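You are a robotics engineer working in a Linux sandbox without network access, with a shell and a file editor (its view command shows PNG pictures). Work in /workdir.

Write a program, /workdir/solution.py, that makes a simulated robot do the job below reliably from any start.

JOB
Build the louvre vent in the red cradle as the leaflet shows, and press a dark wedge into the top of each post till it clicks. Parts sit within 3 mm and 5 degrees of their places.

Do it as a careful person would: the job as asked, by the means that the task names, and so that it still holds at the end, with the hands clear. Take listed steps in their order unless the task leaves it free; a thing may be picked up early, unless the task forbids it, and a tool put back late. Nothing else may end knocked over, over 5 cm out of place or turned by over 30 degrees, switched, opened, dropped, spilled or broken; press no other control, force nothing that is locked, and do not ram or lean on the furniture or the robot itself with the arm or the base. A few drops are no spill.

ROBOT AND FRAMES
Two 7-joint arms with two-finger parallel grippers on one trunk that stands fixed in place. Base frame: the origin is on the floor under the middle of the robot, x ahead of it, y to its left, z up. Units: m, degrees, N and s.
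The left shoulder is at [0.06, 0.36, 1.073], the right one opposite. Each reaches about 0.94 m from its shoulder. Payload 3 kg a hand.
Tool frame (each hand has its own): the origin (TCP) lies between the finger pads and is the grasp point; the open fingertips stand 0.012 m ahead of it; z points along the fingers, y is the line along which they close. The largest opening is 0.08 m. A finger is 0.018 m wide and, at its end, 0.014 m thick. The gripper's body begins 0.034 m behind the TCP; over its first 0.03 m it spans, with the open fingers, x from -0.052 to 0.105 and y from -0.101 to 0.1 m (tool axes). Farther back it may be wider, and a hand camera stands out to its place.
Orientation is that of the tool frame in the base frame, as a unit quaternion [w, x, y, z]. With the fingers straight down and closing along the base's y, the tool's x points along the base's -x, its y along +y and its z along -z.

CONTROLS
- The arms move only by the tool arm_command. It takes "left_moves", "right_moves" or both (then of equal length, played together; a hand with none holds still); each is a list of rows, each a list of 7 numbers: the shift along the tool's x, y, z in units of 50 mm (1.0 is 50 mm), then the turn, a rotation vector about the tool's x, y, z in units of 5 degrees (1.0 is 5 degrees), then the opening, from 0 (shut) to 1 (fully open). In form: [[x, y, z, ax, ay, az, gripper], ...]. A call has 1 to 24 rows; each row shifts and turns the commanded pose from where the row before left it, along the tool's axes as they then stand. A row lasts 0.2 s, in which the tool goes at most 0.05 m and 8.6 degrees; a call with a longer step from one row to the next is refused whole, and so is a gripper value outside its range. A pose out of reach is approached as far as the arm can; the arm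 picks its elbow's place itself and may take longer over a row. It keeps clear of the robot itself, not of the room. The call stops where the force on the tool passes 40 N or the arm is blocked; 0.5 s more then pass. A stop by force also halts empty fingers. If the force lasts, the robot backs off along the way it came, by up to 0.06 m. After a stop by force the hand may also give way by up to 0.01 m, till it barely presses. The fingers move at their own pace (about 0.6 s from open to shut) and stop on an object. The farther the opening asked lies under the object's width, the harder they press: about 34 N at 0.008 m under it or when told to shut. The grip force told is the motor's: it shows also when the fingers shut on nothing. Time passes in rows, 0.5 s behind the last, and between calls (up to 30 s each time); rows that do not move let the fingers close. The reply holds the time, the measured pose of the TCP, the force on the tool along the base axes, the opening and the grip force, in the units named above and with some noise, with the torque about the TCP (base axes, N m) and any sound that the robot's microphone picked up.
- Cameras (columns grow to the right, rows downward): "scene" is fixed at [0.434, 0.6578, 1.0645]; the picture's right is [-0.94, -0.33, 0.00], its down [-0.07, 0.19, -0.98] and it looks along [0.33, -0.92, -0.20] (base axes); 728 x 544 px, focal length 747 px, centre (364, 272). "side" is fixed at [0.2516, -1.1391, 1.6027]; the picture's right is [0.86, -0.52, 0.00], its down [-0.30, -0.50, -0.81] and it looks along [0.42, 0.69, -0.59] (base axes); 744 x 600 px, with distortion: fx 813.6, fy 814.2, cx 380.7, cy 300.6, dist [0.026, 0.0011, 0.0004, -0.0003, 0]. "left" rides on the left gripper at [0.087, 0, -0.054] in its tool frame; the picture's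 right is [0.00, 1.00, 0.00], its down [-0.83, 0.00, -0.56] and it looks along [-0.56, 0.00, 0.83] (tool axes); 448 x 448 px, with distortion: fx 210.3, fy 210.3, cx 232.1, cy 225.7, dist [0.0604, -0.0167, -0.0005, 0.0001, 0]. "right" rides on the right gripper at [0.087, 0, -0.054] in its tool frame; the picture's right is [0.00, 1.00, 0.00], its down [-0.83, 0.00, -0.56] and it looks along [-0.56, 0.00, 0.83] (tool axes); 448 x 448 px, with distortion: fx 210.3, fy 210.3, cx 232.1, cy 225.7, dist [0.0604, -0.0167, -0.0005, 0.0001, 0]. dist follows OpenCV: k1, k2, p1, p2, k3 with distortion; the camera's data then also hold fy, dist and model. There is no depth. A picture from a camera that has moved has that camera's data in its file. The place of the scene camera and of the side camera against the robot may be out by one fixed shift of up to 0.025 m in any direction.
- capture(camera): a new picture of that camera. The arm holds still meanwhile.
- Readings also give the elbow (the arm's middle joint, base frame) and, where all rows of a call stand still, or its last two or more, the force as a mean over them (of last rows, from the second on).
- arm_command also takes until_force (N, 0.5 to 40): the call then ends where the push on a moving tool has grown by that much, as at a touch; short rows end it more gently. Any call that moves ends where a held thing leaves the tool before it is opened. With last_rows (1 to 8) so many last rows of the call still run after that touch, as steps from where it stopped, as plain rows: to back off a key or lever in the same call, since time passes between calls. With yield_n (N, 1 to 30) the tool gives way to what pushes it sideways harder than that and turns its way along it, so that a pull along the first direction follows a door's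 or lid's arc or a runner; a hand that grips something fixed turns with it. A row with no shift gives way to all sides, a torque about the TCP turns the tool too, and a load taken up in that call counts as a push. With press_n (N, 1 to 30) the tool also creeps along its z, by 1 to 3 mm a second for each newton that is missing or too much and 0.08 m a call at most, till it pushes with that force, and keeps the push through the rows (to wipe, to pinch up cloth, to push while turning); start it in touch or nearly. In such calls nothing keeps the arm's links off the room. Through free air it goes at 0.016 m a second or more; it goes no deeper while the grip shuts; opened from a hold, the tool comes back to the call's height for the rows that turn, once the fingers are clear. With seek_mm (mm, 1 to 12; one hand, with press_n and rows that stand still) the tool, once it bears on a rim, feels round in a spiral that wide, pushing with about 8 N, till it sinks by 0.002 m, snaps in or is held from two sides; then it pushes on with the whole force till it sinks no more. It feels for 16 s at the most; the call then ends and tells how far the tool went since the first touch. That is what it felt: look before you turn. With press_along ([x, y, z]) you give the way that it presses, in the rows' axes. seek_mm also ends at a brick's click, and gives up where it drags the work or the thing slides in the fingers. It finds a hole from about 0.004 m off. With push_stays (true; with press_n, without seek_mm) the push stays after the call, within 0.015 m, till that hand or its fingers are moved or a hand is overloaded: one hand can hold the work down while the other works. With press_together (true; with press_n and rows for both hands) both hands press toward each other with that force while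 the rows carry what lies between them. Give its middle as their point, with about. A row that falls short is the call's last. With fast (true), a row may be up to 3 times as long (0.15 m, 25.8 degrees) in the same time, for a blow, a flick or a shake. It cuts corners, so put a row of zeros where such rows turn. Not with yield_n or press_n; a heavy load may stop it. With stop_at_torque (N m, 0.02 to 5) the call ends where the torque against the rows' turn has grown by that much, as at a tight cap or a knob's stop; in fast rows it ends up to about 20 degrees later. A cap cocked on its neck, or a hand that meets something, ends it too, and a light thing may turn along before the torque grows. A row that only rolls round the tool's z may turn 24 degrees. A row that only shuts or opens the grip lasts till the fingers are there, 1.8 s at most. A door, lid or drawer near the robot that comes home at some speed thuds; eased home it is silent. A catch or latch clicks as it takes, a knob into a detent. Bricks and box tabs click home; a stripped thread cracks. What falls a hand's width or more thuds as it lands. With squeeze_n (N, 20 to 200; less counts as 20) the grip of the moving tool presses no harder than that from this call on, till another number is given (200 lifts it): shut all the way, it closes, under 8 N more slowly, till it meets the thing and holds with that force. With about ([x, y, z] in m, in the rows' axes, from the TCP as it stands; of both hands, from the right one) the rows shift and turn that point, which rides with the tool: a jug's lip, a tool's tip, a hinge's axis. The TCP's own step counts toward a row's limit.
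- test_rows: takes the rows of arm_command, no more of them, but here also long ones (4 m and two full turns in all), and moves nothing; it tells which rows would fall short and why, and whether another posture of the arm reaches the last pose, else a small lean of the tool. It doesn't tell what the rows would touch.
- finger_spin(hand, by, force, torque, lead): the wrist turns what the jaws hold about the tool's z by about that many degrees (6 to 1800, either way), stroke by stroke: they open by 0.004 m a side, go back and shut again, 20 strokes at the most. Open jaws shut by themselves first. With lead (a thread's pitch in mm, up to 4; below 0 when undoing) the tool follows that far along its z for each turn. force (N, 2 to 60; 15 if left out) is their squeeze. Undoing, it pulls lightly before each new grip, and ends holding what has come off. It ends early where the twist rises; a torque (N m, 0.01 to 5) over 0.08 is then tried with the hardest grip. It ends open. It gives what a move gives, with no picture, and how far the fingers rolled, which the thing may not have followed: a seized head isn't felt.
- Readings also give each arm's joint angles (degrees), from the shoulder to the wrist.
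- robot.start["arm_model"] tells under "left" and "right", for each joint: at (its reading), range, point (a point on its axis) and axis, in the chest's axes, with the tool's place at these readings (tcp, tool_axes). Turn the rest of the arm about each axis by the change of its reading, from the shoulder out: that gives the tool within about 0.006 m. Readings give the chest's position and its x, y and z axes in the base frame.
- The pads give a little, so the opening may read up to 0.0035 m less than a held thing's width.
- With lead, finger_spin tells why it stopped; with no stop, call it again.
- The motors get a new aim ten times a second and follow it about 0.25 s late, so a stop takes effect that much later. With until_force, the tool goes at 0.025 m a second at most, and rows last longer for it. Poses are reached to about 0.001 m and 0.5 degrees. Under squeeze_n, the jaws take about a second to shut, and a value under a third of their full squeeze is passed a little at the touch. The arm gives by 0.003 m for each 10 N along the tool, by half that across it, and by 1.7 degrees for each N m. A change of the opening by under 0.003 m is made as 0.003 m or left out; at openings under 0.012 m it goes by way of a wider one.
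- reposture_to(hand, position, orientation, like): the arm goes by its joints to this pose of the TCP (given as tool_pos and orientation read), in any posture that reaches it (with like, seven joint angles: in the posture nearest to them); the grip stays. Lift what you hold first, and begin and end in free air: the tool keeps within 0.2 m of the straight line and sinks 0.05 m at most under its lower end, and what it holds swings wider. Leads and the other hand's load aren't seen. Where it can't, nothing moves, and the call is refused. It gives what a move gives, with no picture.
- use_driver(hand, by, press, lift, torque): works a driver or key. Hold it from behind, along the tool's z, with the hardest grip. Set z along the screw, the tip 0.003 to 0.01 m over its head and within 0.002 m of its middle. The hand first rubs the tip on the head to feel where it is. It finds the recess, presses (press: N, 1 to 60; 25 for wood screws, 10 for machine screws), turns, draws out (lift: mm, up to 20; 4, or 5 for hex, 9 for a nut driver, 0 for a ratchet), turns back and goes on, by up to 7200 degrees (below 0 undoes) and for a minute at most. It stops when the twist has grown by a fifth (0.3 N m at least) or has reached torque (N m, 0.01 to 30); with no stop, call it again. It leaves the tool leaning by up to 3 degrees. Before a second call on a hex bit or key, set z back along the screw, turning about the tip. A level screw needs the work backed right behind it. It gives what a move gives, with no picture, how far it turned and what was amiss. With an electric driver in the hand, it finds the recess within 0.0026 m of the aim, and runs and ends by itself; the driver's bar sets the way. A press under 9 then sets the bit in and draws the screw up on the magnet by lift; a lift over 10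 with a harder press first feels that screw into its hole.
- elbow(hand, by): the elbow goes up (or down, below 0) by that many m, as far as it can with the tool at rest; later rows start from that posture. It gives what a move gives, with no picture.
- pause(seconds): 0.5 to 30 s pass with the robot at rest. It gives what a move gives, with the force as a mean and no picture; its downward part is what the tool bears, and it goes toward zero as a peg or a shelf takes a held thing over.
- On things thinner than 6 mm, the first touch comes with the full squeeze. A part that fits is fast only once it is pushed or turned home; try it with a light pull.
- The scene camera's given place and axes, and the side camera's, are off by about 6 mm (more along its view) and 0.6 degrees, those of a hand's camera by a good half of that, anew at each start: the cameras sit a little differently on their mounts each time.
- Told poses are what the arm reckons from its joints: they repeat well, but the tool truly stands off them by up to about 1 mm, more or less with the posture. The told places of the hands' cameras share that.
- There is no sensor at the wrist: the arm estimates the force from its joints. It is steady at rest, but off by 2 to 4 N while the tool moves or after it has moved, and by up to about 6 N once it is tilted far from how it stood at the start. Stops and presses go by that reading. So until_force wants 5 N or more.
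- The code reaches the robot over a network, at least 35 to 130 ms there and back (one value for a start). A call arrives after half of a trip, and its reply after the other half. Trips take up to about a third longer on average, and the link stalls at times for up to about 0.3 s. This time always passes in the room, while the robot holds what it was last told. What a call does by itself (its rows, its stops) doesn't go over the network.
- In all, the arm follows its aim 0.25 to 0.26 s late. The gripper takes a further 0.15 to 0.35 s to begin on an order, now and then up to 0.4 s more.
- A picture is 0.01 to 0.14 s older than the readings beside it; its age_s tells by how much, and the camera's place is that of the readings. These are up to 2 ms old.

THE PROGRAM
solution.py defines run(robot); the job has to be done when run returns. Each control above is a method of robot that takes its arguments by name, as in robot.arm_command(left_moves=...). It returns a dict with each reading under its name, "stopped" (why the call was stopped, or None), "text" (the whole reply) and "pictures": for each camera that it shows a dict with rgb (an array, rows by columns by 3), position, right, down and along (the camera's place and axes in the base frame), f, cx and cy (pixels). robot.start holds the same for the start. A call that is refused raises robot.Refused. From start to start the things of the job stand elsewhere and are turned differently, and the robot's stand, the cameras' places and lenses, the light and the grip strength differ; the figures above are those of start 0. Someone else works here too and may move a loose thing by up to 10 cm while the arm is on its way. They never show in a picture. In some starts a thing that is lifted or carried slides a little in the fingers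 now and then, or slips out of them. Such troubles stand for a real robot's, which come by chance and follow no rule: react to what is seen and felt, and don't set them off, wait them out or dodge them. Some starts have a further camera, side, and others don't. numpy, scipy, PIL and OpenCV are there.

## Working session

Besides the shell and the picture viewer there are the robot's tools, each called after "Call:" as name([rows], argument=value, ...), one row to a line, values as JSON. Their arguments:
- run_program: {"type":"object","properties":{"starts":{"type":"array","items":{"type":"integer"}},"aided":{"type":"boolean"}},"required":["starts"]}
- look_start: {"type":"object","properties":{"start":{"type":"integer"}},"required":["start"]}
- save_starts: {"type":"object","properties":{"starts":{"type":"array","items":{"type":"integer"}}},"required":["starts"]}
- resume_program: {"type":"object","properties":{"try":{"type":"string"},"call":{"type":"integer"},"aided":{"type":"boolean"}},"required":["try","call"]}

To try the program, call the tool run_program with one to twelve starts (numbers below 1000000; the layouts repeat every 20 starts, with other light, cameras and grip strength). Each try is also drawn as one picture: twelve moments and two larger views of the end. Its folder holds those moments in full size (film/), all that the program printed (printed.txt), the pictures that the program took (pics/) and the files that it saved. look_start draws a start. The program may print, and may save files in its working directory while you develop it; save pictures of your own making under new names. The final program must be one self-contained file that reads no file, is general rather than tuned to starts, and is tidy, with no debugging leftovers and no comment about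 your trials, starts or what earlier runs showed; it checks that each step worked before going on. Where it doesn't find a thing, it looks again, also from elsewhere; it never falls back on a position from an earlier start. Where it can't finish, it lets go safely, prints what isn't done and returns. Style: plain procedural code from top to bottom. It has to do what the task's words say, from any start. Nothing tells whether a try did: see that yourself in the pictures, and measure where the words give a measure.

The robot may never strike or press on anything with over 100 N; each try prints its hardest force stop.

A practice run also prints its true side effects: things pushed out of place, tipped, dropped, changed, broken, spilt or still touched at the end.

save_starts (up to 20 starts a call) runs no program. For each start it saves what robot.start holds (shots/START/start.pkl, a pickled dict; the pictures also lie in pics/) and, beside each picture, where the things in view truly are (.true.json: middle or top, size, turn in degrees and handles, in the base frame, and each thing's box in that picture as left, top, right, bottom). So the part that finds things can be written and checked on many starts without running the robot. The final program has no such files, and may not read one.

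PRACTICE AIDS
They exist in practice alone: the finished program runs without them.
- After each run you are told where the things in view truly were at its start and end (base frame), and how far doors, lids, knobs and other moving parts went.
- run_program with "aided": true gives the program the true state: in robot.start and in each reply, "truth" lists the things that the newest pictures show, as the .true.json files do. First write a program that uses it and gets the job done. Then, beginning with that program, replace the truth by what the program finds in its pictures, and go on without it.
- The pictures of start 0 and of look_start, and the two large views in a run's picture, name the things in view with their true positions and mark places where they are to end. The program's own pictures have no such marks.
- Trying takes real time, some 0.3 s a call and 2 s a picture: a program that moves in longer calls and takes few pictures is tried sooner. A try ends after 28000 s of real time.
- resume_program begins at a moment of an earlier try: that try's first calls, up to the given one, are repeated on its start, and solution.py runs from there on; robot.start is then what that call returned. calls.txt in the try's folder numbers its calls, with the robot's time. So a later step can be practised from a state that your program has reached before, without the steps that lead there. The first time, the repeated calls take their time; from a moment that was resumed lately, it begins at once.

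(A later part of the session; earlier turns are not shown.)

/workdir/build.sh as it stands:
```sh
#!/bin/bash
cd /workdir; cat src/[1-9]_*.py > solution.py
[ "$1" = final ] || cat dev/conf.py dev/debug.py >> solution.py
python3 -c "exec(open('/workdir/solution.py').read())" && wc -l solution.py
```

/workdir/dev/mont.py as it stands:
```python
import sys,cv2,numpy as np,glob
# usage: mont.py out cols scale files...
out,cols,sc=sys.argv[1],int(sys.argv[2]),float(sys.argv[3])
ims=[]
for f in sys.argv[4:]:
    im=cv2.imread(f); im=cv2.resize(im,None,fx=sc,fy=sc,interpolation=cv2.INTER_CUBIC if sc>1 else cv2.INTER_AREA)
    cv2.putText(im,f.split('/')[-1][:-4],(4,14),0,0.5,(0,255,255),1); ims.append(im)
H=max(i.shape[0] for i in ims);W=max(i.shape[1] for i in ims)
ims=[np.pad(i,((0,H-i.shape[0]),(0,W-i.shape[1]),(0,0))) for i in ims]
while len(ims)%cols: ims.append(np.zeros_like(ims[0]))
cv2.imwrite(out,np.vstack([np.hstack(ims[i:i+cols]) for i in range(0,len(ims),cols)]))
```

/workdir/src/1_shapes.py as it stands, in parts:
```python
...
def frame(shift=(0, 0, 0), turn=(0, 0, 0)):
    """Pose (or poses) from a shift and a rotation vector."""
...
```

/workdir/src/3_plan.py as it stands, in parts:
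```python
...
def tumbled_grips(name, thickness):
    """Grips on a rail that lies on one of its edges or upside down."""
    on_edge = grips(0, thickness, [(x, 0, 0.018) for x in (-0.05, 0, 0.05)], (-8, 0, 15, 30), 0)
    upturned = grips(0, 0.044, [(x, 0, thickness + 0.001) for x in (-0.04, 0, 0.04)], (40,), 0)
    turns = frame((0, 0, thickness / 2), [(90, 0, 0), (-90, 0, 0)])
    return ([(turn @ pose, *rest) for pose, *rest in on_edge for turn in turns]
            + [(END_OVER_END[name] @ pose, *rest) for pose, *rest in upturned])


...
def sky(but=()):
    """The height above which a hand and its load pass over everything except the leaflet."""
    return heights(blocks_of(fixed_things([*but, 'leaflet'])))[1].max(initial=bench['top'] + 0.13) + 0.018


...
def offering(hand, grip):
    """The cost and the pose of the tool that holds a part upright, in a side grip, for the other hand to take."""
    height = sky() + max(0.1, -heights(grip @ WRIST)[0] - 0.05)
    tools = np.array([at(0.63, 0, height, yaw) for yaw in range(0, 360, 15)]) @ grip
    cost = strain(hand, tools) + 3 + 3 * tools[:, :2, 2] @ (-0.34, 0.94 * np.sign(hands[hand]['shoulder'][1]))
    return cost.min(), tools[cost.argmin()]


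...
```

```bash
cd /workdir; cat dev/q6.py; cat dev/debug.py; cat dev/off.py | head -60
```

```text
__name__='x'; exec(open('/workdir/dev/q5.py').read())
for leans in ((40,),(25,40),(15,28,40)):
  print(leans)
  for run,n in (('028_start241',14),('028_start230',16),('028_start234',14),('027_start228',11),('021_start205',11),('021_start218',11)):
    n=min((int(f[-7:-4]) for f in glob.glob(f'runs/{run}/pic[0-9]*.pkl')),key=lambda k:abs(k-n))
    replay('runs/'+run,n); bench.setdefault('front',.6); lost.clear(); out=[]
    for name,t in (('bottom rail',.026),('top rail',.02)):
        G=[(END_OVER_END[name]@p,*r) for p,*r in grips(0,.044,[(x,0,t+.001) for x in (-.04,0,.04)],leans,0)]
        out.append('%.1f'%min(rate(h,name,pose_of(name)@END_OVER_END[name],G,obstacles([name]))[0].min() for h in hands))
    print('  ',run,out)
for g in G[:6]:
    c,T=offering('right',g[0]); print(round(c,1),np.round(T[:3,3],2),np.round(T[:3,2],2),np.round(posture('right',T),1),twist('right',T).round())


# ================= development only
import os, pickle, time, copy, traceback
_log = open('log.txt', 'w') if os.path.basename(os.getcwd()) != 'workdir' else None
import builtins
def _p(*a): builtins.print(*a, file=_log, flush=True)
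def print(*a, **k): _p('>>>', *a); builtins.print(*a)
_S = {'n': 0, 't': 0, 'call': 0}
def _fmt(P): return '[%.4f %.4f %.4f|%s]' % (*P[:3, 3], ' '.join('%.1f' % a for a in turn_of(P)))
def _wrap(name, after=None, before=None):
    f = globals()[name]
    def g(*a, **k):
        if before: before(*a, **k)
        r = f(*a, **k)
        if after: after(r, *a, **k)
        return r
    globals()[name] = g
def _overlay(v, sc=2):
    im = np.uint8(np.clip(np.maximum(v['light'],0)**(1/2.2), 0, 255))[..., ::-1]
    im = cv2.resize(im, None, fx=sc, fy=sc, interpolation=cv2.INTER_CUBIC)
    names = [n for n in where if n not in hands]
    if names:
        marks, n, l = outline(v, model_of(names), np.eye(4)); ok = v['distance'][(direction_of(n), *cells(v, pixels(v, marks)))] < 1.2
        for p, o in zip(pixels(v, marks).T, ok): cv2.circle(im, tuple(np.round((p + .5) * sc - .5).astype(int)), 1, (0, 255, 255) if o else (255, 0, 255), -1)
    return im
def _flush():
    if _S.get('view') is not None:
        cv2.imwrite('v%03d.jpg' % _S['vn'], _overlay(_S['view']), [cv2.IMWRITE_JPEG_QUALITY, 88]); _S['view'] = None
class _Robot:
    def __init__(self, r): self.r = r; self.start = r.start; self.Refused = r.Refused
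    def drop(self, k):
        hand, left = _S['drop']; rows = k.get(hand + '_moves')
        if rows is None or not load_of(hand): return None
        if 'until_force' in k or 'press_n' in k: _S['drop'] = None; return None
        if left >= len(rows): _S['drop'] = hand, left - len(rows); return None
        _S['drop'] = None; wide = min(1, (hands[hand]['width'] + .008) / .08)
        r = self.r.arm_command(**{hand + '_moves': rows[:left] + [[0] * 6 + [wide]] * 4})
        r = self.r.arm_command(**{hand + '_moves': [[0] * 7]}); _p('>>> TESTDROP', load_of(hand), r[hand + '_tool_pos'])
        return r
    def __getattr__(self, n):
        def call(**k):
            if n != 'test_rows': _flush()
            _S['call'] += 1
            pickle.dump((where, hands, bench, clicked, lost), open('state%03d.pkl' % (_S['call'] - 1), 'wb')) if n == 'capture' else None
            r = self.drop(k) if n == 'arm_command' and _S.get('drop') else None
            if r is None: r = getattr(self.r, n)(**k)
            _S['t'] = r.get('t', _S['t']); _S['reply'] = r
            if r.get('heard'): _p('      HEARD', r['heard'])
            if n == 'capture':
                _S['pic'] = {a: b for a, b in r['pictures'][k['camera']].items()}
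                if r.get('truth') is not None: pickle.dump(r['truth'], open('truth%03d.pkl' % _S['call'], 'wb'))
            return r
        return call
def _look(v, robot, hand):
    _S['view'] = v; _S['vn'] = _S['call']; _p('   look', _S['call'], hand, 't=%.0f' % _S['t'], 'faint %.0f' % v['faint'])
    pickle.dump((_S['pic'], hand), open('pic%03d.pkl' % _S['call'], 'wb'))
_wrap('look', _look)
def _bf0(view, name, *a): _S['before'] = pose_of(name)
def _bf(r, view, name, pivot, spreads):
    if _S.get('quiet'): return
    pivot = np.broadcast_to(pivot, (len(spreads), 4, 4))[0]
    D = inv(pivot) @ pose_of(name) @ inv(_S['before']) @ pivot; m = model_of(shown(name)); e, l, _ = edge_support(view, m, np.eye(4))
    _p('     fit %-11s %.2f (e%.2f c%.2f L%d) d %s mm %s deg' % (name, r, e, colour_support(view, m, np.eye(4)), l, np.round(D[:3, 3] * 1e3, 1), np.round(turn_of(D), 1)))
_wrap('best_fit', _bf, _bf0)
_wrap('discover', lambda r, view, name, *a: (_S.update(quiet=0), _p('     discover', name, view['hand'], '%.2f' % r[0], _fmt(r[1]))), lambda *a: _S.update(quiet=1))
_wrap('locate', lambda r, view, name, *a: _p('     locate', name, '%.2f' % r[0], r[1][0]))
_wrap('find', None, lambda robot, name, *a, **k: _p('FIND', _S['call'], name))
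def _weu0(view, name): _S['z0'] = pose_of(name)[:3, 2]; _S['shares'] = []
_wrap('edge_support', lambda r, *a: _S.get('shares', []).append(round(float(r[0]), 2)))
_wrap('which_end_up', lambda r, view, name: _S['shares'] and _p('     end_up', _S['shares'], round(end_for_end[name], 2), 'FLIP' if pose_of(name)[:3, 2] @ _S['z0'] < 0 else ''), _weu0)
def _follow(r, robot, hand, poses, **k):
    if r['stopped'] or 'until_force' in k or miss(pose_of(hand), poses[-1])[0] > .002:
        _p('    follow', _S['call'], hand, 'err', np.round((pose_of(hand) - poses[-1])[:3, 3] * 1e3, 1), np.round(turn_of(pose_of(hand) @ inv(poses[-1])), 1), 'F', hands[hand]['force'], 'o', hands[hand]['opening'], 'TOUCH' if 'as was asked' in str(r['stopped']) else (r['stopped'] or '')[:150])
_wrap('follow', _follow)
_wrap('travel', lambda r, robot, hand, goal, *a: _p('    travel', _S['call'], hand, np.round(goal[:3, 3], 3), 'q', _S['reply'][hand + '_joint angles'], 'est', np.round(posture(hand, pose_of(hand)), 3)))
_wrap('pick', None, lambda robot, name, hand, grip: _p('PICK', _S['call'], 't=%.0f' % _S['t'], name, hand, 'w%.0f lean %.0f x%.0f' % (grip[1] * 1e3, np.degrees(np.arctan2(grip[0][2, 0], -grip[0][2, 2])), grip[0][0, 3] * 1e3), 'z%.0f' % (grip[0][2, 3] * 1e3), _fmt(pose_of(name))))
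_wrap('confirm', lambda r, *a: _p('     confirm %.2f' % r, _fmt(pose_of(a[1]))))
_wrap('set_down', None, lambda robot, name: _p('SETDOWN', name))
_wrap('insert', None, lambda robot, name, seat, *a: _p('INSERT', _S['call'], 't=%.0f' % _S['t'], name, seat))
_wrap('feel', lambda r, robot, hand, *a: _p('    feel', np.round((pose_of(hand) - _S['f0'])[:3, 3] * 1e3, 1), 'F', hands[hand]['force'], (r['stopped'] or '').split(': ', 1)[-1][:60]), lambda robot, hand, *a: _S.update(f0=pose_of(hand)))
_wrap('set_fingers', lambda r, robot, hand, a: _p('    fingers', hand, a, '->', hands[hand]['opening'], r[hand + '_gripper_force'], hands[hand]['force']))
_wrap('calibrate', lambda r, v: _p('     calibrate', r, _fmt(hands[v['hand']]['mount']), hands[v['hand']]['green']))
_wrap('front_edge', lambda r, v: _p('     front %.3f' % r))
def _arm(r, robot, hand, a):
    if a == 0 and _S.get('picking') and _S['drops'] < MAXDROPS and _S['rng'].random() < DROP.get(kind(_S['picking']), 0):
        _S['drop'] = hand, int(_S['rng'].integers(*DROPROWS)); _S['drops'] += 1
_wrap('set_fingers', _arm)
_wrap('pick', None, lambda robot, name, *a: _S.update(picking=name))
_wrap('push', None, lambda robot, name, hand, a, b: _p('SLIDE', _S['call'], name, hand, _fmt(a), _fmt(b)))
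_adv = advance
def advance(robot, name, goal):
    if name in FLIP:
        FLIP.remove(name); _p('>>> TESTFLIP', name)
        where[name] = None, pose_of(name) @ END_OVER_END[name]
        for _ in range(4):
            if where[name][0] is None: _adv(robot, name, goal)
        giver = where[name][0]
        for _ in range(4):
            if where[name][0] == giver: _adv(robot, name, goal)
        if where[name][0] in hands: set_down(robot, name)
        _p('>>> TESTFLIP done')
    else: _adv(robot, name, goal)
def _resume(robot):
    w, h, b, c, l = pickle.load(open(RESUME, 'rb')); where.update(w); hands.update(h); bench.update({'front': FRONT, **b}); origins.extend(at(x, y, bench['top'], a) for x, y, a in ORIGINS); clicked.update(c); lost.update(l); note(robot.start); [lose(n) for n in list(lost)]
if RESUME: survey = _resume
_run = run
def run(robot):
    np.set_printoptions(suppress=True, linewidth=200); t = time.time()
    _S.update(drops=0, rng=np.random.default_rng(SEED + (0 if RESUME else int(robot.start['pictures']['left']['rgb'][::50, ::50].sum()))))
    try: _run(_Robot(robot))
    except Exception: print(traceback.format_exc())
    _flush()
    for n in where: _p('  END', n, where[n][0], _fmt(middle_of(n)) if n not in hands else '')
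    _p('robot time %.0f real %.0f cpu %.0f calls %d' % (_S['t'], time.time() - t, time.process_time(), _S['call']))
"""offline helpers"""
import pickle,sys,time,glob,json
for _f in sorted(glob.glob('/workdir/src/[1-9]_*.py')): exec(compile(open(_f).read(),_f,'exec'))
np.set_printoptions(precision=2,suppress=True,linewidth=200)
def setup(st):
    where.clear()
    for h in('left','right'):
        q=st[h+'_orientation'];T=frame(st[h+'_tool_pos']);T[:3,:3]=Rotation.from_quat(q[1:]+q[:1]).as_matrix()
        where[h]=None,T;hands[h]=dict(opening=st[h+'_opening'],mount=np.eye(4),green=np.zeros(3),shoulder=np.array([.06,.36 if h=='left' else -.36,1.073]))
NAMES={'red vent cradle':'cradle','dark bottom rail':'bottom rail','light top rail':'top rail','pale slat':'slat','tenoned post':'post','dark wedge':'wedge','slat rack':'rack'}
def truth_of(s):
    T={}
    for k in(s%20,s%20+100):
        for f in glob.glob(f'/workdir/shots/{k}/pics/*.true.json'):
            for t in json.load(open(f))['things']: T[(t['name'],tuple(np.round(t['centre'],2)))]=t
    out=[]
    for t in T.values():
        if not any(t['name']==u['name'] and norm(np.subtract(t['centre'],u['centre']))<.015 for u in out): out.append(t)
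    return out
def world_from(things,flip=0):
    lying=[]
    for t in things:
        k=NAMES.get(t['name']) or ('leaflet' if 'leaflet' in t['name'] else None)
        if k in('cradle','rack','bottom rail','top rail'): where[k]=None,at(*t['centre'][:2],t['centre'][2]-t['size'][2]/2,t['yaw'])
        if k=='leaflet': where[k]=None,at(*t['centre'][:2],.74,t['yaw'])@at(y=-.0965)
        if k=='post' and t['tilt']>20: lying.append(t)
    for k in('slat','post','wedge'):
        for i,seat in enumerate(SEATS['rack',k][0]):
            P=pose_of('rack')@seat
            if k!='post' or any(t['name']=='tenoned post' and t['tilt']<20 and norm(P[:2,3]-t['centre'][:2])<.02 for t in things): where[f'{k} {i+1}']='rack',seat
    return lying
def overlay(v,names,sc=2):
    im=np.uint8(np.clip(np.maximum(v['light'],0)**(1/2.2),0,255))[...,::-1];im=cv2.resize(im,None,fx=sc,fy=sc,interpolation=cv2.INTER_CUBIC)
    names=[n for n in names if n not in hands]
    if names:
        marks,n,l=outline(v,model_of(names),np.eye(4));ok=v['distance'][(direction_of(n),*cells(v,pixels(v,marks)))]<1.2
        for p,o in zip(pixels(v,marks).T,ok): cv2.circle(im,tuple(np.round((p+.5)*sc-.5).astype(int)),0 if sc<3 else 1,(0,255,255) if o else (255,0,255),-1)
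    return im
def replay(run,n):
    w,h,b,c,*l=pickle.load(open(f'{run}/state{n-1:03d}.pkl','rb'));lost.clear();lost.update(*l);clicked.clear();clicked.update(c);where.clear();where.update(w);hands.clear();hands.update(h);bench.update(b)
    pic,hand=pickle.load(open(f'{run}/pic{n:03d}.pkl','rb'));return develop(pic,hand)
def fmt(P): return '[%.4f %.4f %.4f|%s]' % (*P[:3, 3], ' '.join('%.1f' % a for a in turn_of(P)))
```

```bash
cd /workdir; sed -n 45,108p src/2_vision.py | head -5; sed -n 20,82p src/2_vision.py
```

```text
    return spot[..., :2, :] / np.maximum(spot[..., 2:, :], 0.002)


def cells(view, spot):
    rows, columns = view['valid'].shape
    dx, dy = cv2.Sobel(tone, cv2.CV_32F, 1, 0), cv2.Sobel(tone, cv2.CV_32F, 0, 1)
    strength = np.sqrt((dx * dx + dy * dy).mean(2))
    angle = 0.5 * np.arctan2(2 * (dx * dy).sum(2), (dx * dx - dy * dy).sum(2))
    faint = max(12.0, 2.4 * float(np.median(strength)))
    ridges = cv2.Canny(np.int16(strength * np.cos(angle)), np.int16(strength * np.sin(angle)),
                       0.8 * faint, 1.2 * faint, L2gradient=True) > 0
    distance = np.full((DIRECTIONS, size[1], size[0]), 99, np.float32)
    for k in range(DIRECTIONS):
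        alike = ridges & valid & (np.cos(2 * angle - 2 * np.pi * k / DIRECTIONS) > 0.8)
        distance[k][valid] = cv2.distanceTransform(np.uint8(~alike), cv2.DIST_L2, 3)[valid]
    level = np.log(cv2.GaussianBlur(rgb, (0, 0), 1.0) + 4)
    tint = np.dstack([level[..., 0] - level[..., 1], level[..., 2] - level[..., 1], level.mean(2)])
    camera = frame(picture['position'])
    camera[:3, :3] = Rotation.from_matrix(np.c_[picture['right'], picture['down'], picture['along']]).as_matrix()
    camera = camera @ hands[hand]['mount']
    hands[hand]['eye'] = inv(pose_of(hand)) @ camera
    return {'hand': hand, 'camera': camera, 'lens': lens, 'valid': valid, 'faint': faint, 'distance': distance,
            'light': cv2.GaussianBlur(rgb ** GAMMA, (0, 0), 0.6), 'tint': tint - hands[hand]['green'],
            'screens': np.concatenate([hand_blocks(h)[:8 if h == hand else None] for h in hands])}


def pixels(view, points, poses=np.eye(4)):
    """Columns and rows of points, for one or many poses of them."""
    matrix = view['lens'] @ (inv(view['camera']) @ poses)[..., :3, :]
    spot = matrix @ np.c_[points, np.ones(len(points))].T
    return spot[..., :2, :] / np.maximum(spot[..., 2:, :], 0.002)


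def cells(view, spot):
    rows, columns = view['valid'].shape
    return (np.clip(spot[..., 1, :] + 0.5, 0, rows - 1).astype(int),
            np.clip(spot[..., 0, :] + 0.5, 0, columns - 1).astype(int))


def rays_through(view, rows, columns):
    return np.c_[columns, rows, np.ones(len(rows))] @ (view['camera'][:3, :3] @ inv(view['lens'])).T


def in_sight(view, points, screens):
    seen = view['valid'][cells(view, pixels(view, points))]
    seen[seen] = ~hidden(view['camera'][:3, 3], points[seen], screens)
    return seen


def model_of(names):
    """The shapes of these things as one, in the base frame, with all that can hide it."""
    parts = [(pose_of(name), SHAPES[kind(name)]) for name in names]
    return {'marks': np.concatenate([moved(pose, s['marks']) for pose, s in parts]),
            'runs': np.concatenate([s['runs'] @ pose[:3, :3].T for pose, s in parts]),
            'spots': np.concatenate([moved(pose, s['spots']) for pose, s in parts]),
            'tints': np.concatenate([s['tints'] for _, s in parts]),
            'blocks': blocks_of(names), 'others': blocks_of(known(names))}


def screens_for(view, model, shift):
    return np.concatenate([shift @ model['blocks'], model['others'], view['screens']])


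def outline(view, model, shift):
    """The visible marks of the shifted model, their normals in the picture and their lengths in pixels."""
    marks, runs = moved(shift, model['marks']), model['runs'] @ shift[:3, :3].T
    seen = in_sight(view, marks, screens_for(view, model, shift))
    along = (pixels(view, marks[seen] + runs[seen]) - pixels(view, marks[seen])).T
```

```bash
cd /workdir; python3 - <<'E'
p='src/3_plan.py'; s=open(p).read()
s=s.replace("for x in (-0.04, 0, 0.04)], (40,), 0)","for x in (-0.04, 0, 0.04)], (15, 28, 40), 0)")
s=s.replace('''for the other hand to take."""
    height = sky()''','''for the other hand to take."""
    grip = grip @ frame(turn=(0, max(0, 40 - np.degrees(np.arccos(grip[2, 2]))), 0))  # a wrist can't point straight up
    height = sky()''')
open(p,'w').write(s)
E
awk 'length>120' src/*; python3 dev/q6.py 2>&1 | tail -14; ./build.sh
```

```text
   021_start218 ['5.2', '3.2']
(15, 28, 40)
   028_start241 ['1.0', '2.5']
   028_start230 ['1.0', '1.6']
   028_start234 ['1.0', '1.2']
   027_start228 ['1.6', 'inf']
   021_start205 ['2.3', '1.7']
   021_start218 ['1.8', '1.4']
1.3 [0.64 0.04 1.1 ] [0.17 0.62 0.77] [   0.5  114.8 -151.9] -147.0
1.3 [0.64 0.04 1.1 ] [0.17 0.62 0.77] [   0.5  114.8 -151.9] -147.0
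1.3 [0.64 0.04 1.1 ] [0.17 0.62 0.77] [   0.5  114.8 -151.9] -147.0
1.3 [ 0.62 -0.04  1.1 ] [0.17 0.62 0.77] [   0.5  121.2 -151.8] -141.0
1.3 [ 0.62 -0.04  1.1 ] [0.17 0.62 0.77] [   0.5  121.2 -151.8] -141.0
1.3 [ 0.62 -0.04  1.1 ] [0.17 0.62 0.77] [   0.5  121.2 -151.8] -141.0
1720 solution.py
```

Call:
run_program(starts=[261,270])

```text
start 261: the program ran to its end; ended at 1396 s after 546 calls; force stops 0; side effects: lv upper on the floor; picture: runs/029_start261/film.png
truly, at the start (base frame, m): red vent cradle middle [0.703, -0.249, 0.755], turned 134.0 degrees; dark bottom rail middle [0.741, -0.49, 0.762], turned -7.0 degrees; light top rail middle [0.769, -0.62, 0.759], turned 162.0 degrees; pale slat middle [0.765, 0.159, 0.804], turned -47.0 degrees; pale slat middle [0.763, 0.115, 0.804], turned -47.0 degrees; pale slat middle [0.762, 0.072, 0.804], turned -47.0 degrees; pale slat middle [0.76, 0.028, 0.804], turned -47.0 degrees; pale slat middle [0.758, -0.016, 0.804], turned -47.0 degrees; tenoned post middle [0.685, 0.164, 0.812], turned -92.0 degrees; tenoned post middle [0.678, -0.016, 0.812], turned -92.0 degrees; dark wedge middle [0.683, 0.099, 0.773], turned -92.0 degrees; dark wedge middle [0.681, 0.049, 0.773], turned -92.0 degrees; slat rack middle [0.722, 0.073, 0.754], turned -92.0 degrees; vent rail board middle [0.735, -0.532, 0.744], turned -97.0 degrees; orange work shirt middle [0.723, 0.43, 0.751], its own corners (two of the hem, then the upper outer ends) [[0.88, 0.475, 0.748], [0.881, 0.383, 0.75], [0.778, 0.33, 0.75], [0.778, 0.53, 0.75]], the middle of its top edge [0.906, 0.43, 0.742], 29% lying open
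truly, at the end (base frame, m): red vent cradle middle [0.703, -0.249, 0.755], turned 134.0 degrees; dark bottom rail middle [0.703, -0.25, 0.773], turned -46.0 degrees; light top rail middle [0.019, 0.3, 0.022], turned 154.0 degrees; pale slat middle [0.656, -0.201, 0.825], turned -1.0 degrees; pale slat middle [0.68, -0.225, 0.825], turned -1.0 degrees; pale slat middle [0.727, -0.274, 0.825], turned 179.0 degrees; pale slat middle [0.703, -0.249, 0.825], turned 179.0 degrees; pale slat middle [0.75, -0.298, 0.825], turned -1.0 degrees; tenoned post middle [0.782, -0.331, 0.829], turned -46.0 degrees; tenoned post middle [0.625, -0.168, 0.829], turned 134.0 degrees; dark wedge middle [0.683, 0.099, 0.773], turned -92.0 degrees; dark wedge middle [0.681, 0.049, 0.773], turned -92.0 degrees; orange work shirt middle [0.723, 0.43, 0.751], its own corners (two of the hem, then the upper outer ends) [[0.88, 0.475, 0.748], [0.881, 0.383, 0.75], [0.778, 0.33, 0.75], [0.778, 0.53, 0.75]], the middle of its top edge [0.906, 0.43, 0.742], 29% lying open; vent rail board middle [0.735, -0.532, 0.744], turned -97.0 degrees
truly, parts that move: brown spares carton right bottom flap turns from 90 (shut) to 0 (open) degrees: -0 at the start, -0 to -0 on the way, -0 at the end
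the right hand was stopped: stopped in row 3 (right hand): the arm was blocked (hand on something outside); the commanded pose is now the measured one
the top rail has slipped out of the fingers
the top rail is not where it was
the top rail is not to be found
the top rail is not to be found
the top rail is not to be found
the top rail is not to be found
the top rail is not to be found
the top rail is not to be found
the top rail is not to be found
the top rail is not to be found
Not done, because the top rail does not come to sit: top rail on bottom rail, wedge on top rail

start 270: the program ran to its end; ended at 708 s after 324 calls; force stops 0; side effects: none; picture: runs/029_start270/film.png
truly, at the start (base frame, m): red vent cradle middle [0.746, -0.191, 0.755], turned 47.0 degrees; dark bottom rail middle [0.747, -0.416, 0.762], turned 173.0 degrees; light top rail middle [0.854, -0.533, 0.759], turned 170.0 degrees; pale slat middle [0.753, 0.265, 0.804], turned -43.0 degrees; pale slat middle [0.754, 0.221, 0.804], turned -43.0 degrees; pale slat middle [0.755, 0.177, 0.804], turned -43.0 degrees; pale slat middle [0.757, 0.133, 0.804], turned -43.0 degrees; pale slat middle [0.758, 0.089, 0.804], turned -43.0 degrees; tenoned post middle [0.655, 0.4, 0.765], turned 82.0 degrees; tenoned post middle [0.678, 0.084, 0.812], turned -88.0 degrees; dark wedge middle [0.675, 0.199, 0.773], turned -88.0 degrees; dark wedge middle [0.676, 0.149, 0.773], turned -88.0 degrees; slat rack middle [0.715, 0.175, 0.754], turned -88.0 degrees; orange work shirt middle [0.723, 0.53, 0.75], its own corners (two of the hem, then the upper outer ends) [[0.881, 0.575, 0.749], [0.881, 0.483, 0.75], [0.778, 0.43, 0.75], [0.778, 0.63, 0.75]], the middle of its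 top edge [0.906, 0.53, 0.742], 28% lying open; vent rail board middle [0.802, -0.474, 0.744], turned -92.0 degrees
truly, at the end (base frame, m): red vent cradle middle [0.746, -0.191, 0.755], turned 47.0 degrees; dark bottom rail middle [0.746, -0.191, 0.773], turned -133.0 degrees; light top rail middle [0.747, -0.191, 0.876], turned -133.0 degrees; pale slat middle [0.723, -0.216, 0.825], turned -88.0 degrees; pale slat middle [0.792, -0.141, 0.825], turned -88.0 degrees; pale slat middle [0.7, -0.241, 0.825], turned 92.0 degrees; pale slat middle [0.769, -0.166, 0.825], turned -88.0 degrees; pale slat middle [0.746, -0.191, 0.825], turned -88.0 degrees; tenoned post middle [0.823, -0.108, 0.829], turned -133.0 degrees; tenoned post middle [0.67, -0.274, 0.829], turned -133.0 degrees; dark wedge middle [0.823, -0.108, 0.892], turned -133.0 degrees; dark wedge middle [0.67, -0.274, 0.892], turned -133.0 degrees; orange work shirt middle [0.723, 0.53, 0.751], its own corners (two of the hem, then the upper outer ends) [[0.881, 0.575, 0.749], [0.881, 0.483, 0.75], [0.778, 0.43, 0.75], [0.778, 0.63, 0.75]], the middle of its top edge [0.906, 0.53, 0.742], 29% lying open
The vent is built.
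```

```bash
cd /workdir; grep -n -E "PICK|INSERT|SETDOWN|SLIDE|>>>|FIND|travel|follow" runs/029_start261/log.txt | awk '/TESTFLIP top rail/{f=1} f' | head -60 | cut -c1-220
```

```text
328:>>> TESTFLIP top rail
329:PICK 176 t=420 top rail right w44 lean -165 x40 z-1 [0.7726 -0.6279 0.7618|26.5 176.7 13.8]
330:    travel 177 right [ 0.734 -0.616  0.928] q [-31.7, 55.5, 16.9, 53.8, -5.8, 88.5, -2.9] est [ 0.699 88.455 -8.043]
337:    follow 182 right err [-0.1 -0.5 -1.1] [ 0.2 -0.  -0. ] F [-0.6 -0.4 -0.9] o 0.0658 
339:    travel 185 right [0.64  0.039 1.119] q [5.7, 35.0, 42.6, 70.4, -22.8, 82.9, -29.2] est [  0.667  80.187 -40.477]
340:    travel 186 right [0.64  0.039 1.119] q [-21.6, 54.8, 54.2, 105.5, 113.5, 88.9, -168.7] est [   0.543  113.623 -151.108]
343:PICK 187 t=447 top rail left w44 lean 15 x-40 z21 [0.6317 0.0038 1.1355|-16.8 21.6 73.7]
344:    travel 188 left [ 0.625 -0.022  1.245] q [13.7, 26.6, 26.3, 59.7, -1.8, 91.9, -67.8] est [  0.69   92.384 -73.073]
347:    follow 191 left err [0.6 0.6 0.2] [ 0.4 -0.1 -0.3] F [-0.1  0.3  0.9] o 0.0659 
350:    follow 194 right err [14.2 68.5 87. ] [ 0.4 -0.6  0.3] F [-0.1  0.6 -3.6] o 0.0637 stopped in row 3 (right hand): the arm was blocked (hand on something outside); the commanded pose is now the measured one
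351:>>> the right hand was stopped: stopped in row 3 (right hand): the arm was blocked (hand on something outside); the commanded pose is now the measured one
352:FIND 197 cradle
354:>>> the top rail has slipped out of the fingers
355:FIND 200 cradle
356:    travel 201 left [0.47 0.45 1.08] q [-17.5, -22.4, 4.9, 140.6, 2.1, 61.9, -14.0] est [  0.397  62.019 -12.232]
357:    travel 202 right [ 0.662 -0.248  0.947] q [23.3, 19.5, -13.6, 112.4, 5.8, 48.7, 6.6] est [ 0.53  48.565 10.52 ]
361:FIND 203 rack
362:    travel 204 right [ 0.47 -0.45  1.08] q [13.3, -24.8, -23.7, 140.7, -10.7, 62.9, -3.5] est [  0.396  62.123 -12.531]
363:    travel 205 left [0.682 0.074 0.966] q [5.6, 31.4, 23.2, 92.4, -14.2, 59.2, 33.0] est [ 0.605 58.151 24.951]
367:FIND 206 top rail
368:    follow 207 left err [-0.5  1.7 -1.6] [-0.1 -0.3 -0. ] F [ 0.6 -0.9 -1.3] o 0.0799 
369:    travel 207 left [0.525 0.16  0.966] q [-2.9, 1.1, 26.0, 134.6, -0.7, 44.1, 23.6] est [ 0.427 44.111 23.135]
374:    travel 209 left [0.525 0.29  0.966] q [-8.8, -4.7, 17.4, 140.7, 2.1, 43.9, -18.1] est [  0.396  43.925 -16.668]
379:    travel 211 left [0.506 0.476 0.966] q [-18.5, -5.9, 3.8, 142.6, 0.6, 43.4, -40.1] est [  0.386  43.535 -39.755]
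384:    follow 213 left err [ 2.7  0.7 -0.6] [-0.  -0.4  0.4] F [ 0.1  0.7 -0.1] o 0.0799 
385:    travel 213 left [0.525 0.03  0.966] q [4.0, 13.1, 32.1, 120.7, -9.5, 48.3, 67.1] est [ 0.493 47.814 60.742]
390:PICK 214 t=505 top rail left w20 lean 0 x0 z10 [0.5125 0.2848 0.7474|63.5 69.5 47.1]
391:    travel 215 left [0.524 0.288 0.921] q [-13.9, 2.5, 18.7, 140.0, 24.2, 43.3, 64.5] est [ 0.399 43.732 64.697]
396:PICK 216 t=512 top rail left w20 lean 0 x0 z10 [0.5360 0.4014 0.8051|49.2 72.5 55.3]
397:    travel 217 left [0.544 0.408 0.925] q [-21.4, 3.2, 11.1, 139.7, 35.3, 40.0, 50.4] est [ 0.4   40.374 51.354]
401:>>> the top rail is not where it was
402:FIND 220 top rail
403:    travel 221 left [0.5   0.401 0.966] q [-17.4, -9.0, 11.8, 145.7, 2.6, 43.4, -7.7] est [ 0.37  43.587 -5.682]
408:    travel 223 left [0.609 0.6   0.966] q [-29.7, 15.6, 6.3, 114.3, -1.8, 50.5, -22.7] est [  0.522  50.563 -24.239]
413:    follow 225 left err [ 0.1 -1.6 -1.3] [ 0.1 -0.5  0.2] F [ 0.9  0.3 -0.1] o 0.0799 
414:    travel 225 left [0.5   0.531 0.966] q [-29.5, -4.3, 8.4, 141.0, 1.0, 42.8, -46.7] est [  0.394  42.798 -46.011]
418:    travel 227 left [0.5   0.437 0.966] q [-25.2, -8.7, 15.4, 145.3, 3.0, 43.0, -11.7] est [ 0.372 43.065 -9.237]
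424:    travel 229 left [0.5   0.271 0.966] q [-17.1, -8.9, 28.7, 144.5, 6.6, 43.7, 31.4] est [ 0.375 43.432 35.965]
429:    travel 231 left [0.47 0.45 1.08] q [-23.5, -22.9, 10.3, 140.8, 4.7, 61.9, -16.3] est [  0.395  61.864 -12.57 ]
430:    travel 232 right [ 0.66 -0.3   1.12] q [21.2, 7.9, -16.5, 101.5, 2.4, 70.7, 4.2] est [ 0.573 70.723  5.903]
436:    follow 234 right err [ 1.9  1.3 -0.4] [ 0.2  0.2 -0. ] F [-1.  -1.3 -1. ] o 0.0797 
437:    travel 234 right [ 0.47 -0.45  1.08] q [13.6, -24.3, -23.9, 140.3, -10.6, 62.8, -3.4] est [  0.397  61.997 -12.297]
438:    travel 235 left [0.66 0.2  1.12] q [-9.7, 12.2, 27.1, 97.0, -5.8, 72.3, 18.8] est [ 0.589 72.104 15.01 ]
443:    travel 237 left [0.47 0.45 1.08] q [-24.0, -22.9, 10.7, 140.8, 4.8, 61.8, -16.8] est [  0.395  61.797 -12.949]
444:    follow 238 right err [-1.9 -1.7  0.4] [-0.1 -0.2  0.3] F [-0.3  0.1 -1.1] o 0.0797 
445:    travel 238 right [ 0.7  -0.05  1.06] q [29.6, 30.1, -5.1, 77.7, 2.5, 72.2, 24.2] est [ 0.65  72.167 25.558]
451:    follow 240 right err [-0.1  2.3 -0.2] [-0.3 -0.  -0.1] F [-1.9 -0.1 -3.2] o 0.0797 
452:    travel 240 right [ 0.47 -0.45  1.08] q [13.3, -24.8, -23.3, 140.8, -11.1, 62.6, -2.8] est [  0.394  61.677 -11.671]
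453:    travel 241 left [0.68 0.42 1.06] q [-19.7, 13.9, 15.4, 102.5, -4.0, 64.1, -2.8] est [ 0.569 63.976 -5.48 ]
458:    travel 243 left [0.693 0.6   0.966] q [-30.4, 28.4, 11.2, 95.1, -6.0, 56.8, -17.2] est [  0.595  56.604 -21.101]
463:    travel 245 left [0.47 0.45 1.08] q [-26.6, -23.2, 13.4, 140.9, 5.6, 61.6, -16.8] est [  0.395  61.488 -11.904]
464:    follow 246 right err [-2.2 -1.2  0.6] [ 0.3  0.2 -0. ] F [ 0.3 -1.2 -0.9] o 0.0797 
465:    travel 246 right [ 0.7  -0.5   1.06] q [10.2, 20.9, -26.6, 94.2, 10.2, 67.5, -18.7] est [  0.599  66.98  -12.672]
470:    travel 248 right [ 0.47 -0.45  1.08] q [14.0, -24.8, -24.3, 140.9, -11.5, 62.3, -2.8] est [  0.394  61.429 -12.018]
471:    travel 249 left [0.66 0.05 1.06] q [-0.3, 27.1, 34.3, 87.7, -15.8, 70.1, -33.5] est [  0.619  68.724 -42.713]
477:    travel 251 left [0.47 0.45 1.08] q [-28.0, -23.4, 14.5, 140.8, 6.5, 62.2, -17.5] est [  0.395  62.019 -12.158]
478:    travel 252 right [ 0.66 -0.15  1.06] q [30.7, 15.9, -12.7, 99.4, 3.7, 64.9, -53.1] est [  0.581  64.813 -50.627]
484:    travel 254 right [ 0.47 -0.45  1.08] q [14.5, -24.9, -24.9, 140.6, -11.4, 63.0, -2.9] est [  0.396  62.205 -12.375]
485:    travel 255 left [0.56 0.15 1.04] q [-14.5, 1.0, 37.3, 122.2, -0.6, 57.0, 23.2] est [ 0.486 57.061 22.691]
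490:    travel 257 left [0.47 0.45 1.08] q [-27.3, -23.5, 14.0, 141.2, 6.2, 61.4, -17.4] est [  0.393  61.247 -12.365]
```

```bash
cd /workdir; grep -n -E "PICK|INSERT|SETDOWN|SLIDE|>>>|FIND|locate" runs/029_start270/log.txt | grep -v -E "slat|wedge|post" | cut -c1-170 | head -50; echo; grep -n -E "PICK|INSERT|SETDOWN|SLIDE|>>>|FIND|locate" runs/029_start261/log.txt | grep -v -E "slat|wedge|post" | cut -c1-170 | head -34
```

```text
11:FIND 4 cradle
13:     locate cradle 0.95 None
15:     locate cradle 0.87 None
16:FIND 4 rack
18:     locate rack 0.15 None
20:     locate rack 0.70 None
25:     locate rack 0.77 None
27:FIND 7 top rail
29:     locate top rail 0.89 None
31:     locate top rail 0.23 None
32:FIND 7 bottom rail
34:     locate bottom rail 0.66 None
36:     locate bottom rail 0.15 None
42:     locate bottom rail 0.74 None
70:>>> TESTFLIP bottom rail
71:PICK 15 t=56 bottom rail right w44 lean -165 x0 z-1 [0.7483 -0.4152 0.7727|10.1 178.4 -1.4]
85:PICK 27 t=80 bottom rail left w44 lean 0 x20 z26 [0.6295 0.0014 1.1023|-16.0 21.4 73.9]
92:SETDOWN bottom rail
97:>>> TESTFLIP done
98:FIND 40 bottom rail
105:     locate bottom rail 0.80 None
106:PICK 43 t=117 bottom rail left w44 lean -165 x40 z-1 [0.6045 -0.0026 0.7625|-0.7 178.7 0.4]
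123:PICK 55 t=148 bottom rail right w44 lean 0 x0 z26 [0.6326 -0.0036 1.1184|16.2 21.5 -74.4]
131:INSERT 62 t=162 bottom rail ('cradle', 0)
415:>>> TESTFLIP top rail
416:PICK 233 t=510 top rail right w44 lean -165 x0 z-1 [0.8584 -0.5345 0.7644|15.2 178.6 -0.8]
431:PICK 244 t=538 top rail left w44 lean 0 x20 z18 [0.6301 0.0013 1.1197|-22.5 -17.5 -103.4]
438:SETDOWN top rail
443:>>> TESTFLIP done
444:FIND 257 top rail
451:     locate top rail 0.81 None
452:PICK 260 t=577 top rail left w44 lean -165 x0 z-1 [0.6086 0.0016 0.7580|0.1 179.5 1.1]
468:PICK 272 t=607 top rail right w44 lean 0 x-20 z18 [0.6307 -0.0010 1.1202|16.5 21.7 -74.2]
476:INSERT 279 t=620 top rail ('bottom rail', 0)
563:>>> The vent is built.

11:FIND 4 cradle
13:     locate cradle 0.85 None
15:     locate cradle 0.68 None
16:FIND 4 rack
18:     locate rack 0.39 None
20:     locate rack 0.70 None
25:     locate rack 0.72 None
27:FIND 7 top rail
29:     locate top rail 0.91 None
31:     locate top rail 0.00 None
32:FIND 7 bottom rail
34:     locate bottom rail 0.81 None
36:     locate bottom rail 0.00 None
49:>>> TESTFLIP bottom rail
50:PICK 9 t=30 bottom rail right w44 lean -165 x0 z-1 [0.7418 -0.4901 0.7781|-178.7 11.6 1.2]
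64:PICK 21 t=55 bottom rail left w44 lean 15 x60 z29 [0.6288 0.0015 1.1014|-22.7 -18.0 -103.2]
72:SETDOWN bottom rail
77:>>> TESTFLIP done
78:FIND 35 bottom rail
84:     locate bottom rail 0.80 None
85:PICK 37 t=90 bottom rail left w44 lean -165 x0 z-1 [0.6036 0.0517 0.7645|125.7 -126.4 -1.1]
100:PICK 48 t=117 bottom rail right w44 lean 0 x-20 z26 [0.6298 -0.0008 1.1010|17.0 21.6 -73.8]
107:INSERT 55 t=131 bottom rail ('cradle', 0)
328:>>> TESTFLIP top rail
329:PICK 176 t=420 top rail right w44 lean -165 x40 z-1 [0.7726 -0.6279 0.7618|26.5 176.7 13.8]
343:PICK 187 t=447 top rail left w44 lean 15 x-40 z21 [0.6317 0.0038 1.1355|-16.8 21.6 73.7]
351:>>> the right hand was stopped: stopped in row 3 (right hand): the arm was blocked (hand on something outside); the commanded pose is now the measured one
352:FIND 197 cradle
354:>>> the top rail has slipped out of the fingers
355:FIND 200 cradle
360:     locate cradle 0.75 None
361:FIND 203 rack
366:     locate rack 0.91 None
367:FIND 206 top rail
```

```bash
cd /workdir; ls runs/029_start261/film | head -20; python3 dev/mont.py /tmp/m.jpg 2 0.6 runs/029_start261/v187.jpg runs/029_start261/v189.jpg runs/029_start261/v203.jpg 2>&1 | tail -2; ls runs/029_start261/v18*.jpg runs/029_start261/v19*.jpg
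```

```text
00_0s.png
01_59s.png
02_98s.png
03_149s.png
04_218s.png
05_315s.png
06_488s.png
07_686s.png
08_906s.png
09_1068s.png
10_1255s.png
11_1396s.png
runs/029_start261/v180.jpg
runs/029_start261/v187.jpg
runs/029_start261/v189.jpgls: cannot access 'runs/029_start261/v19*.jpg': No such file or directory
```

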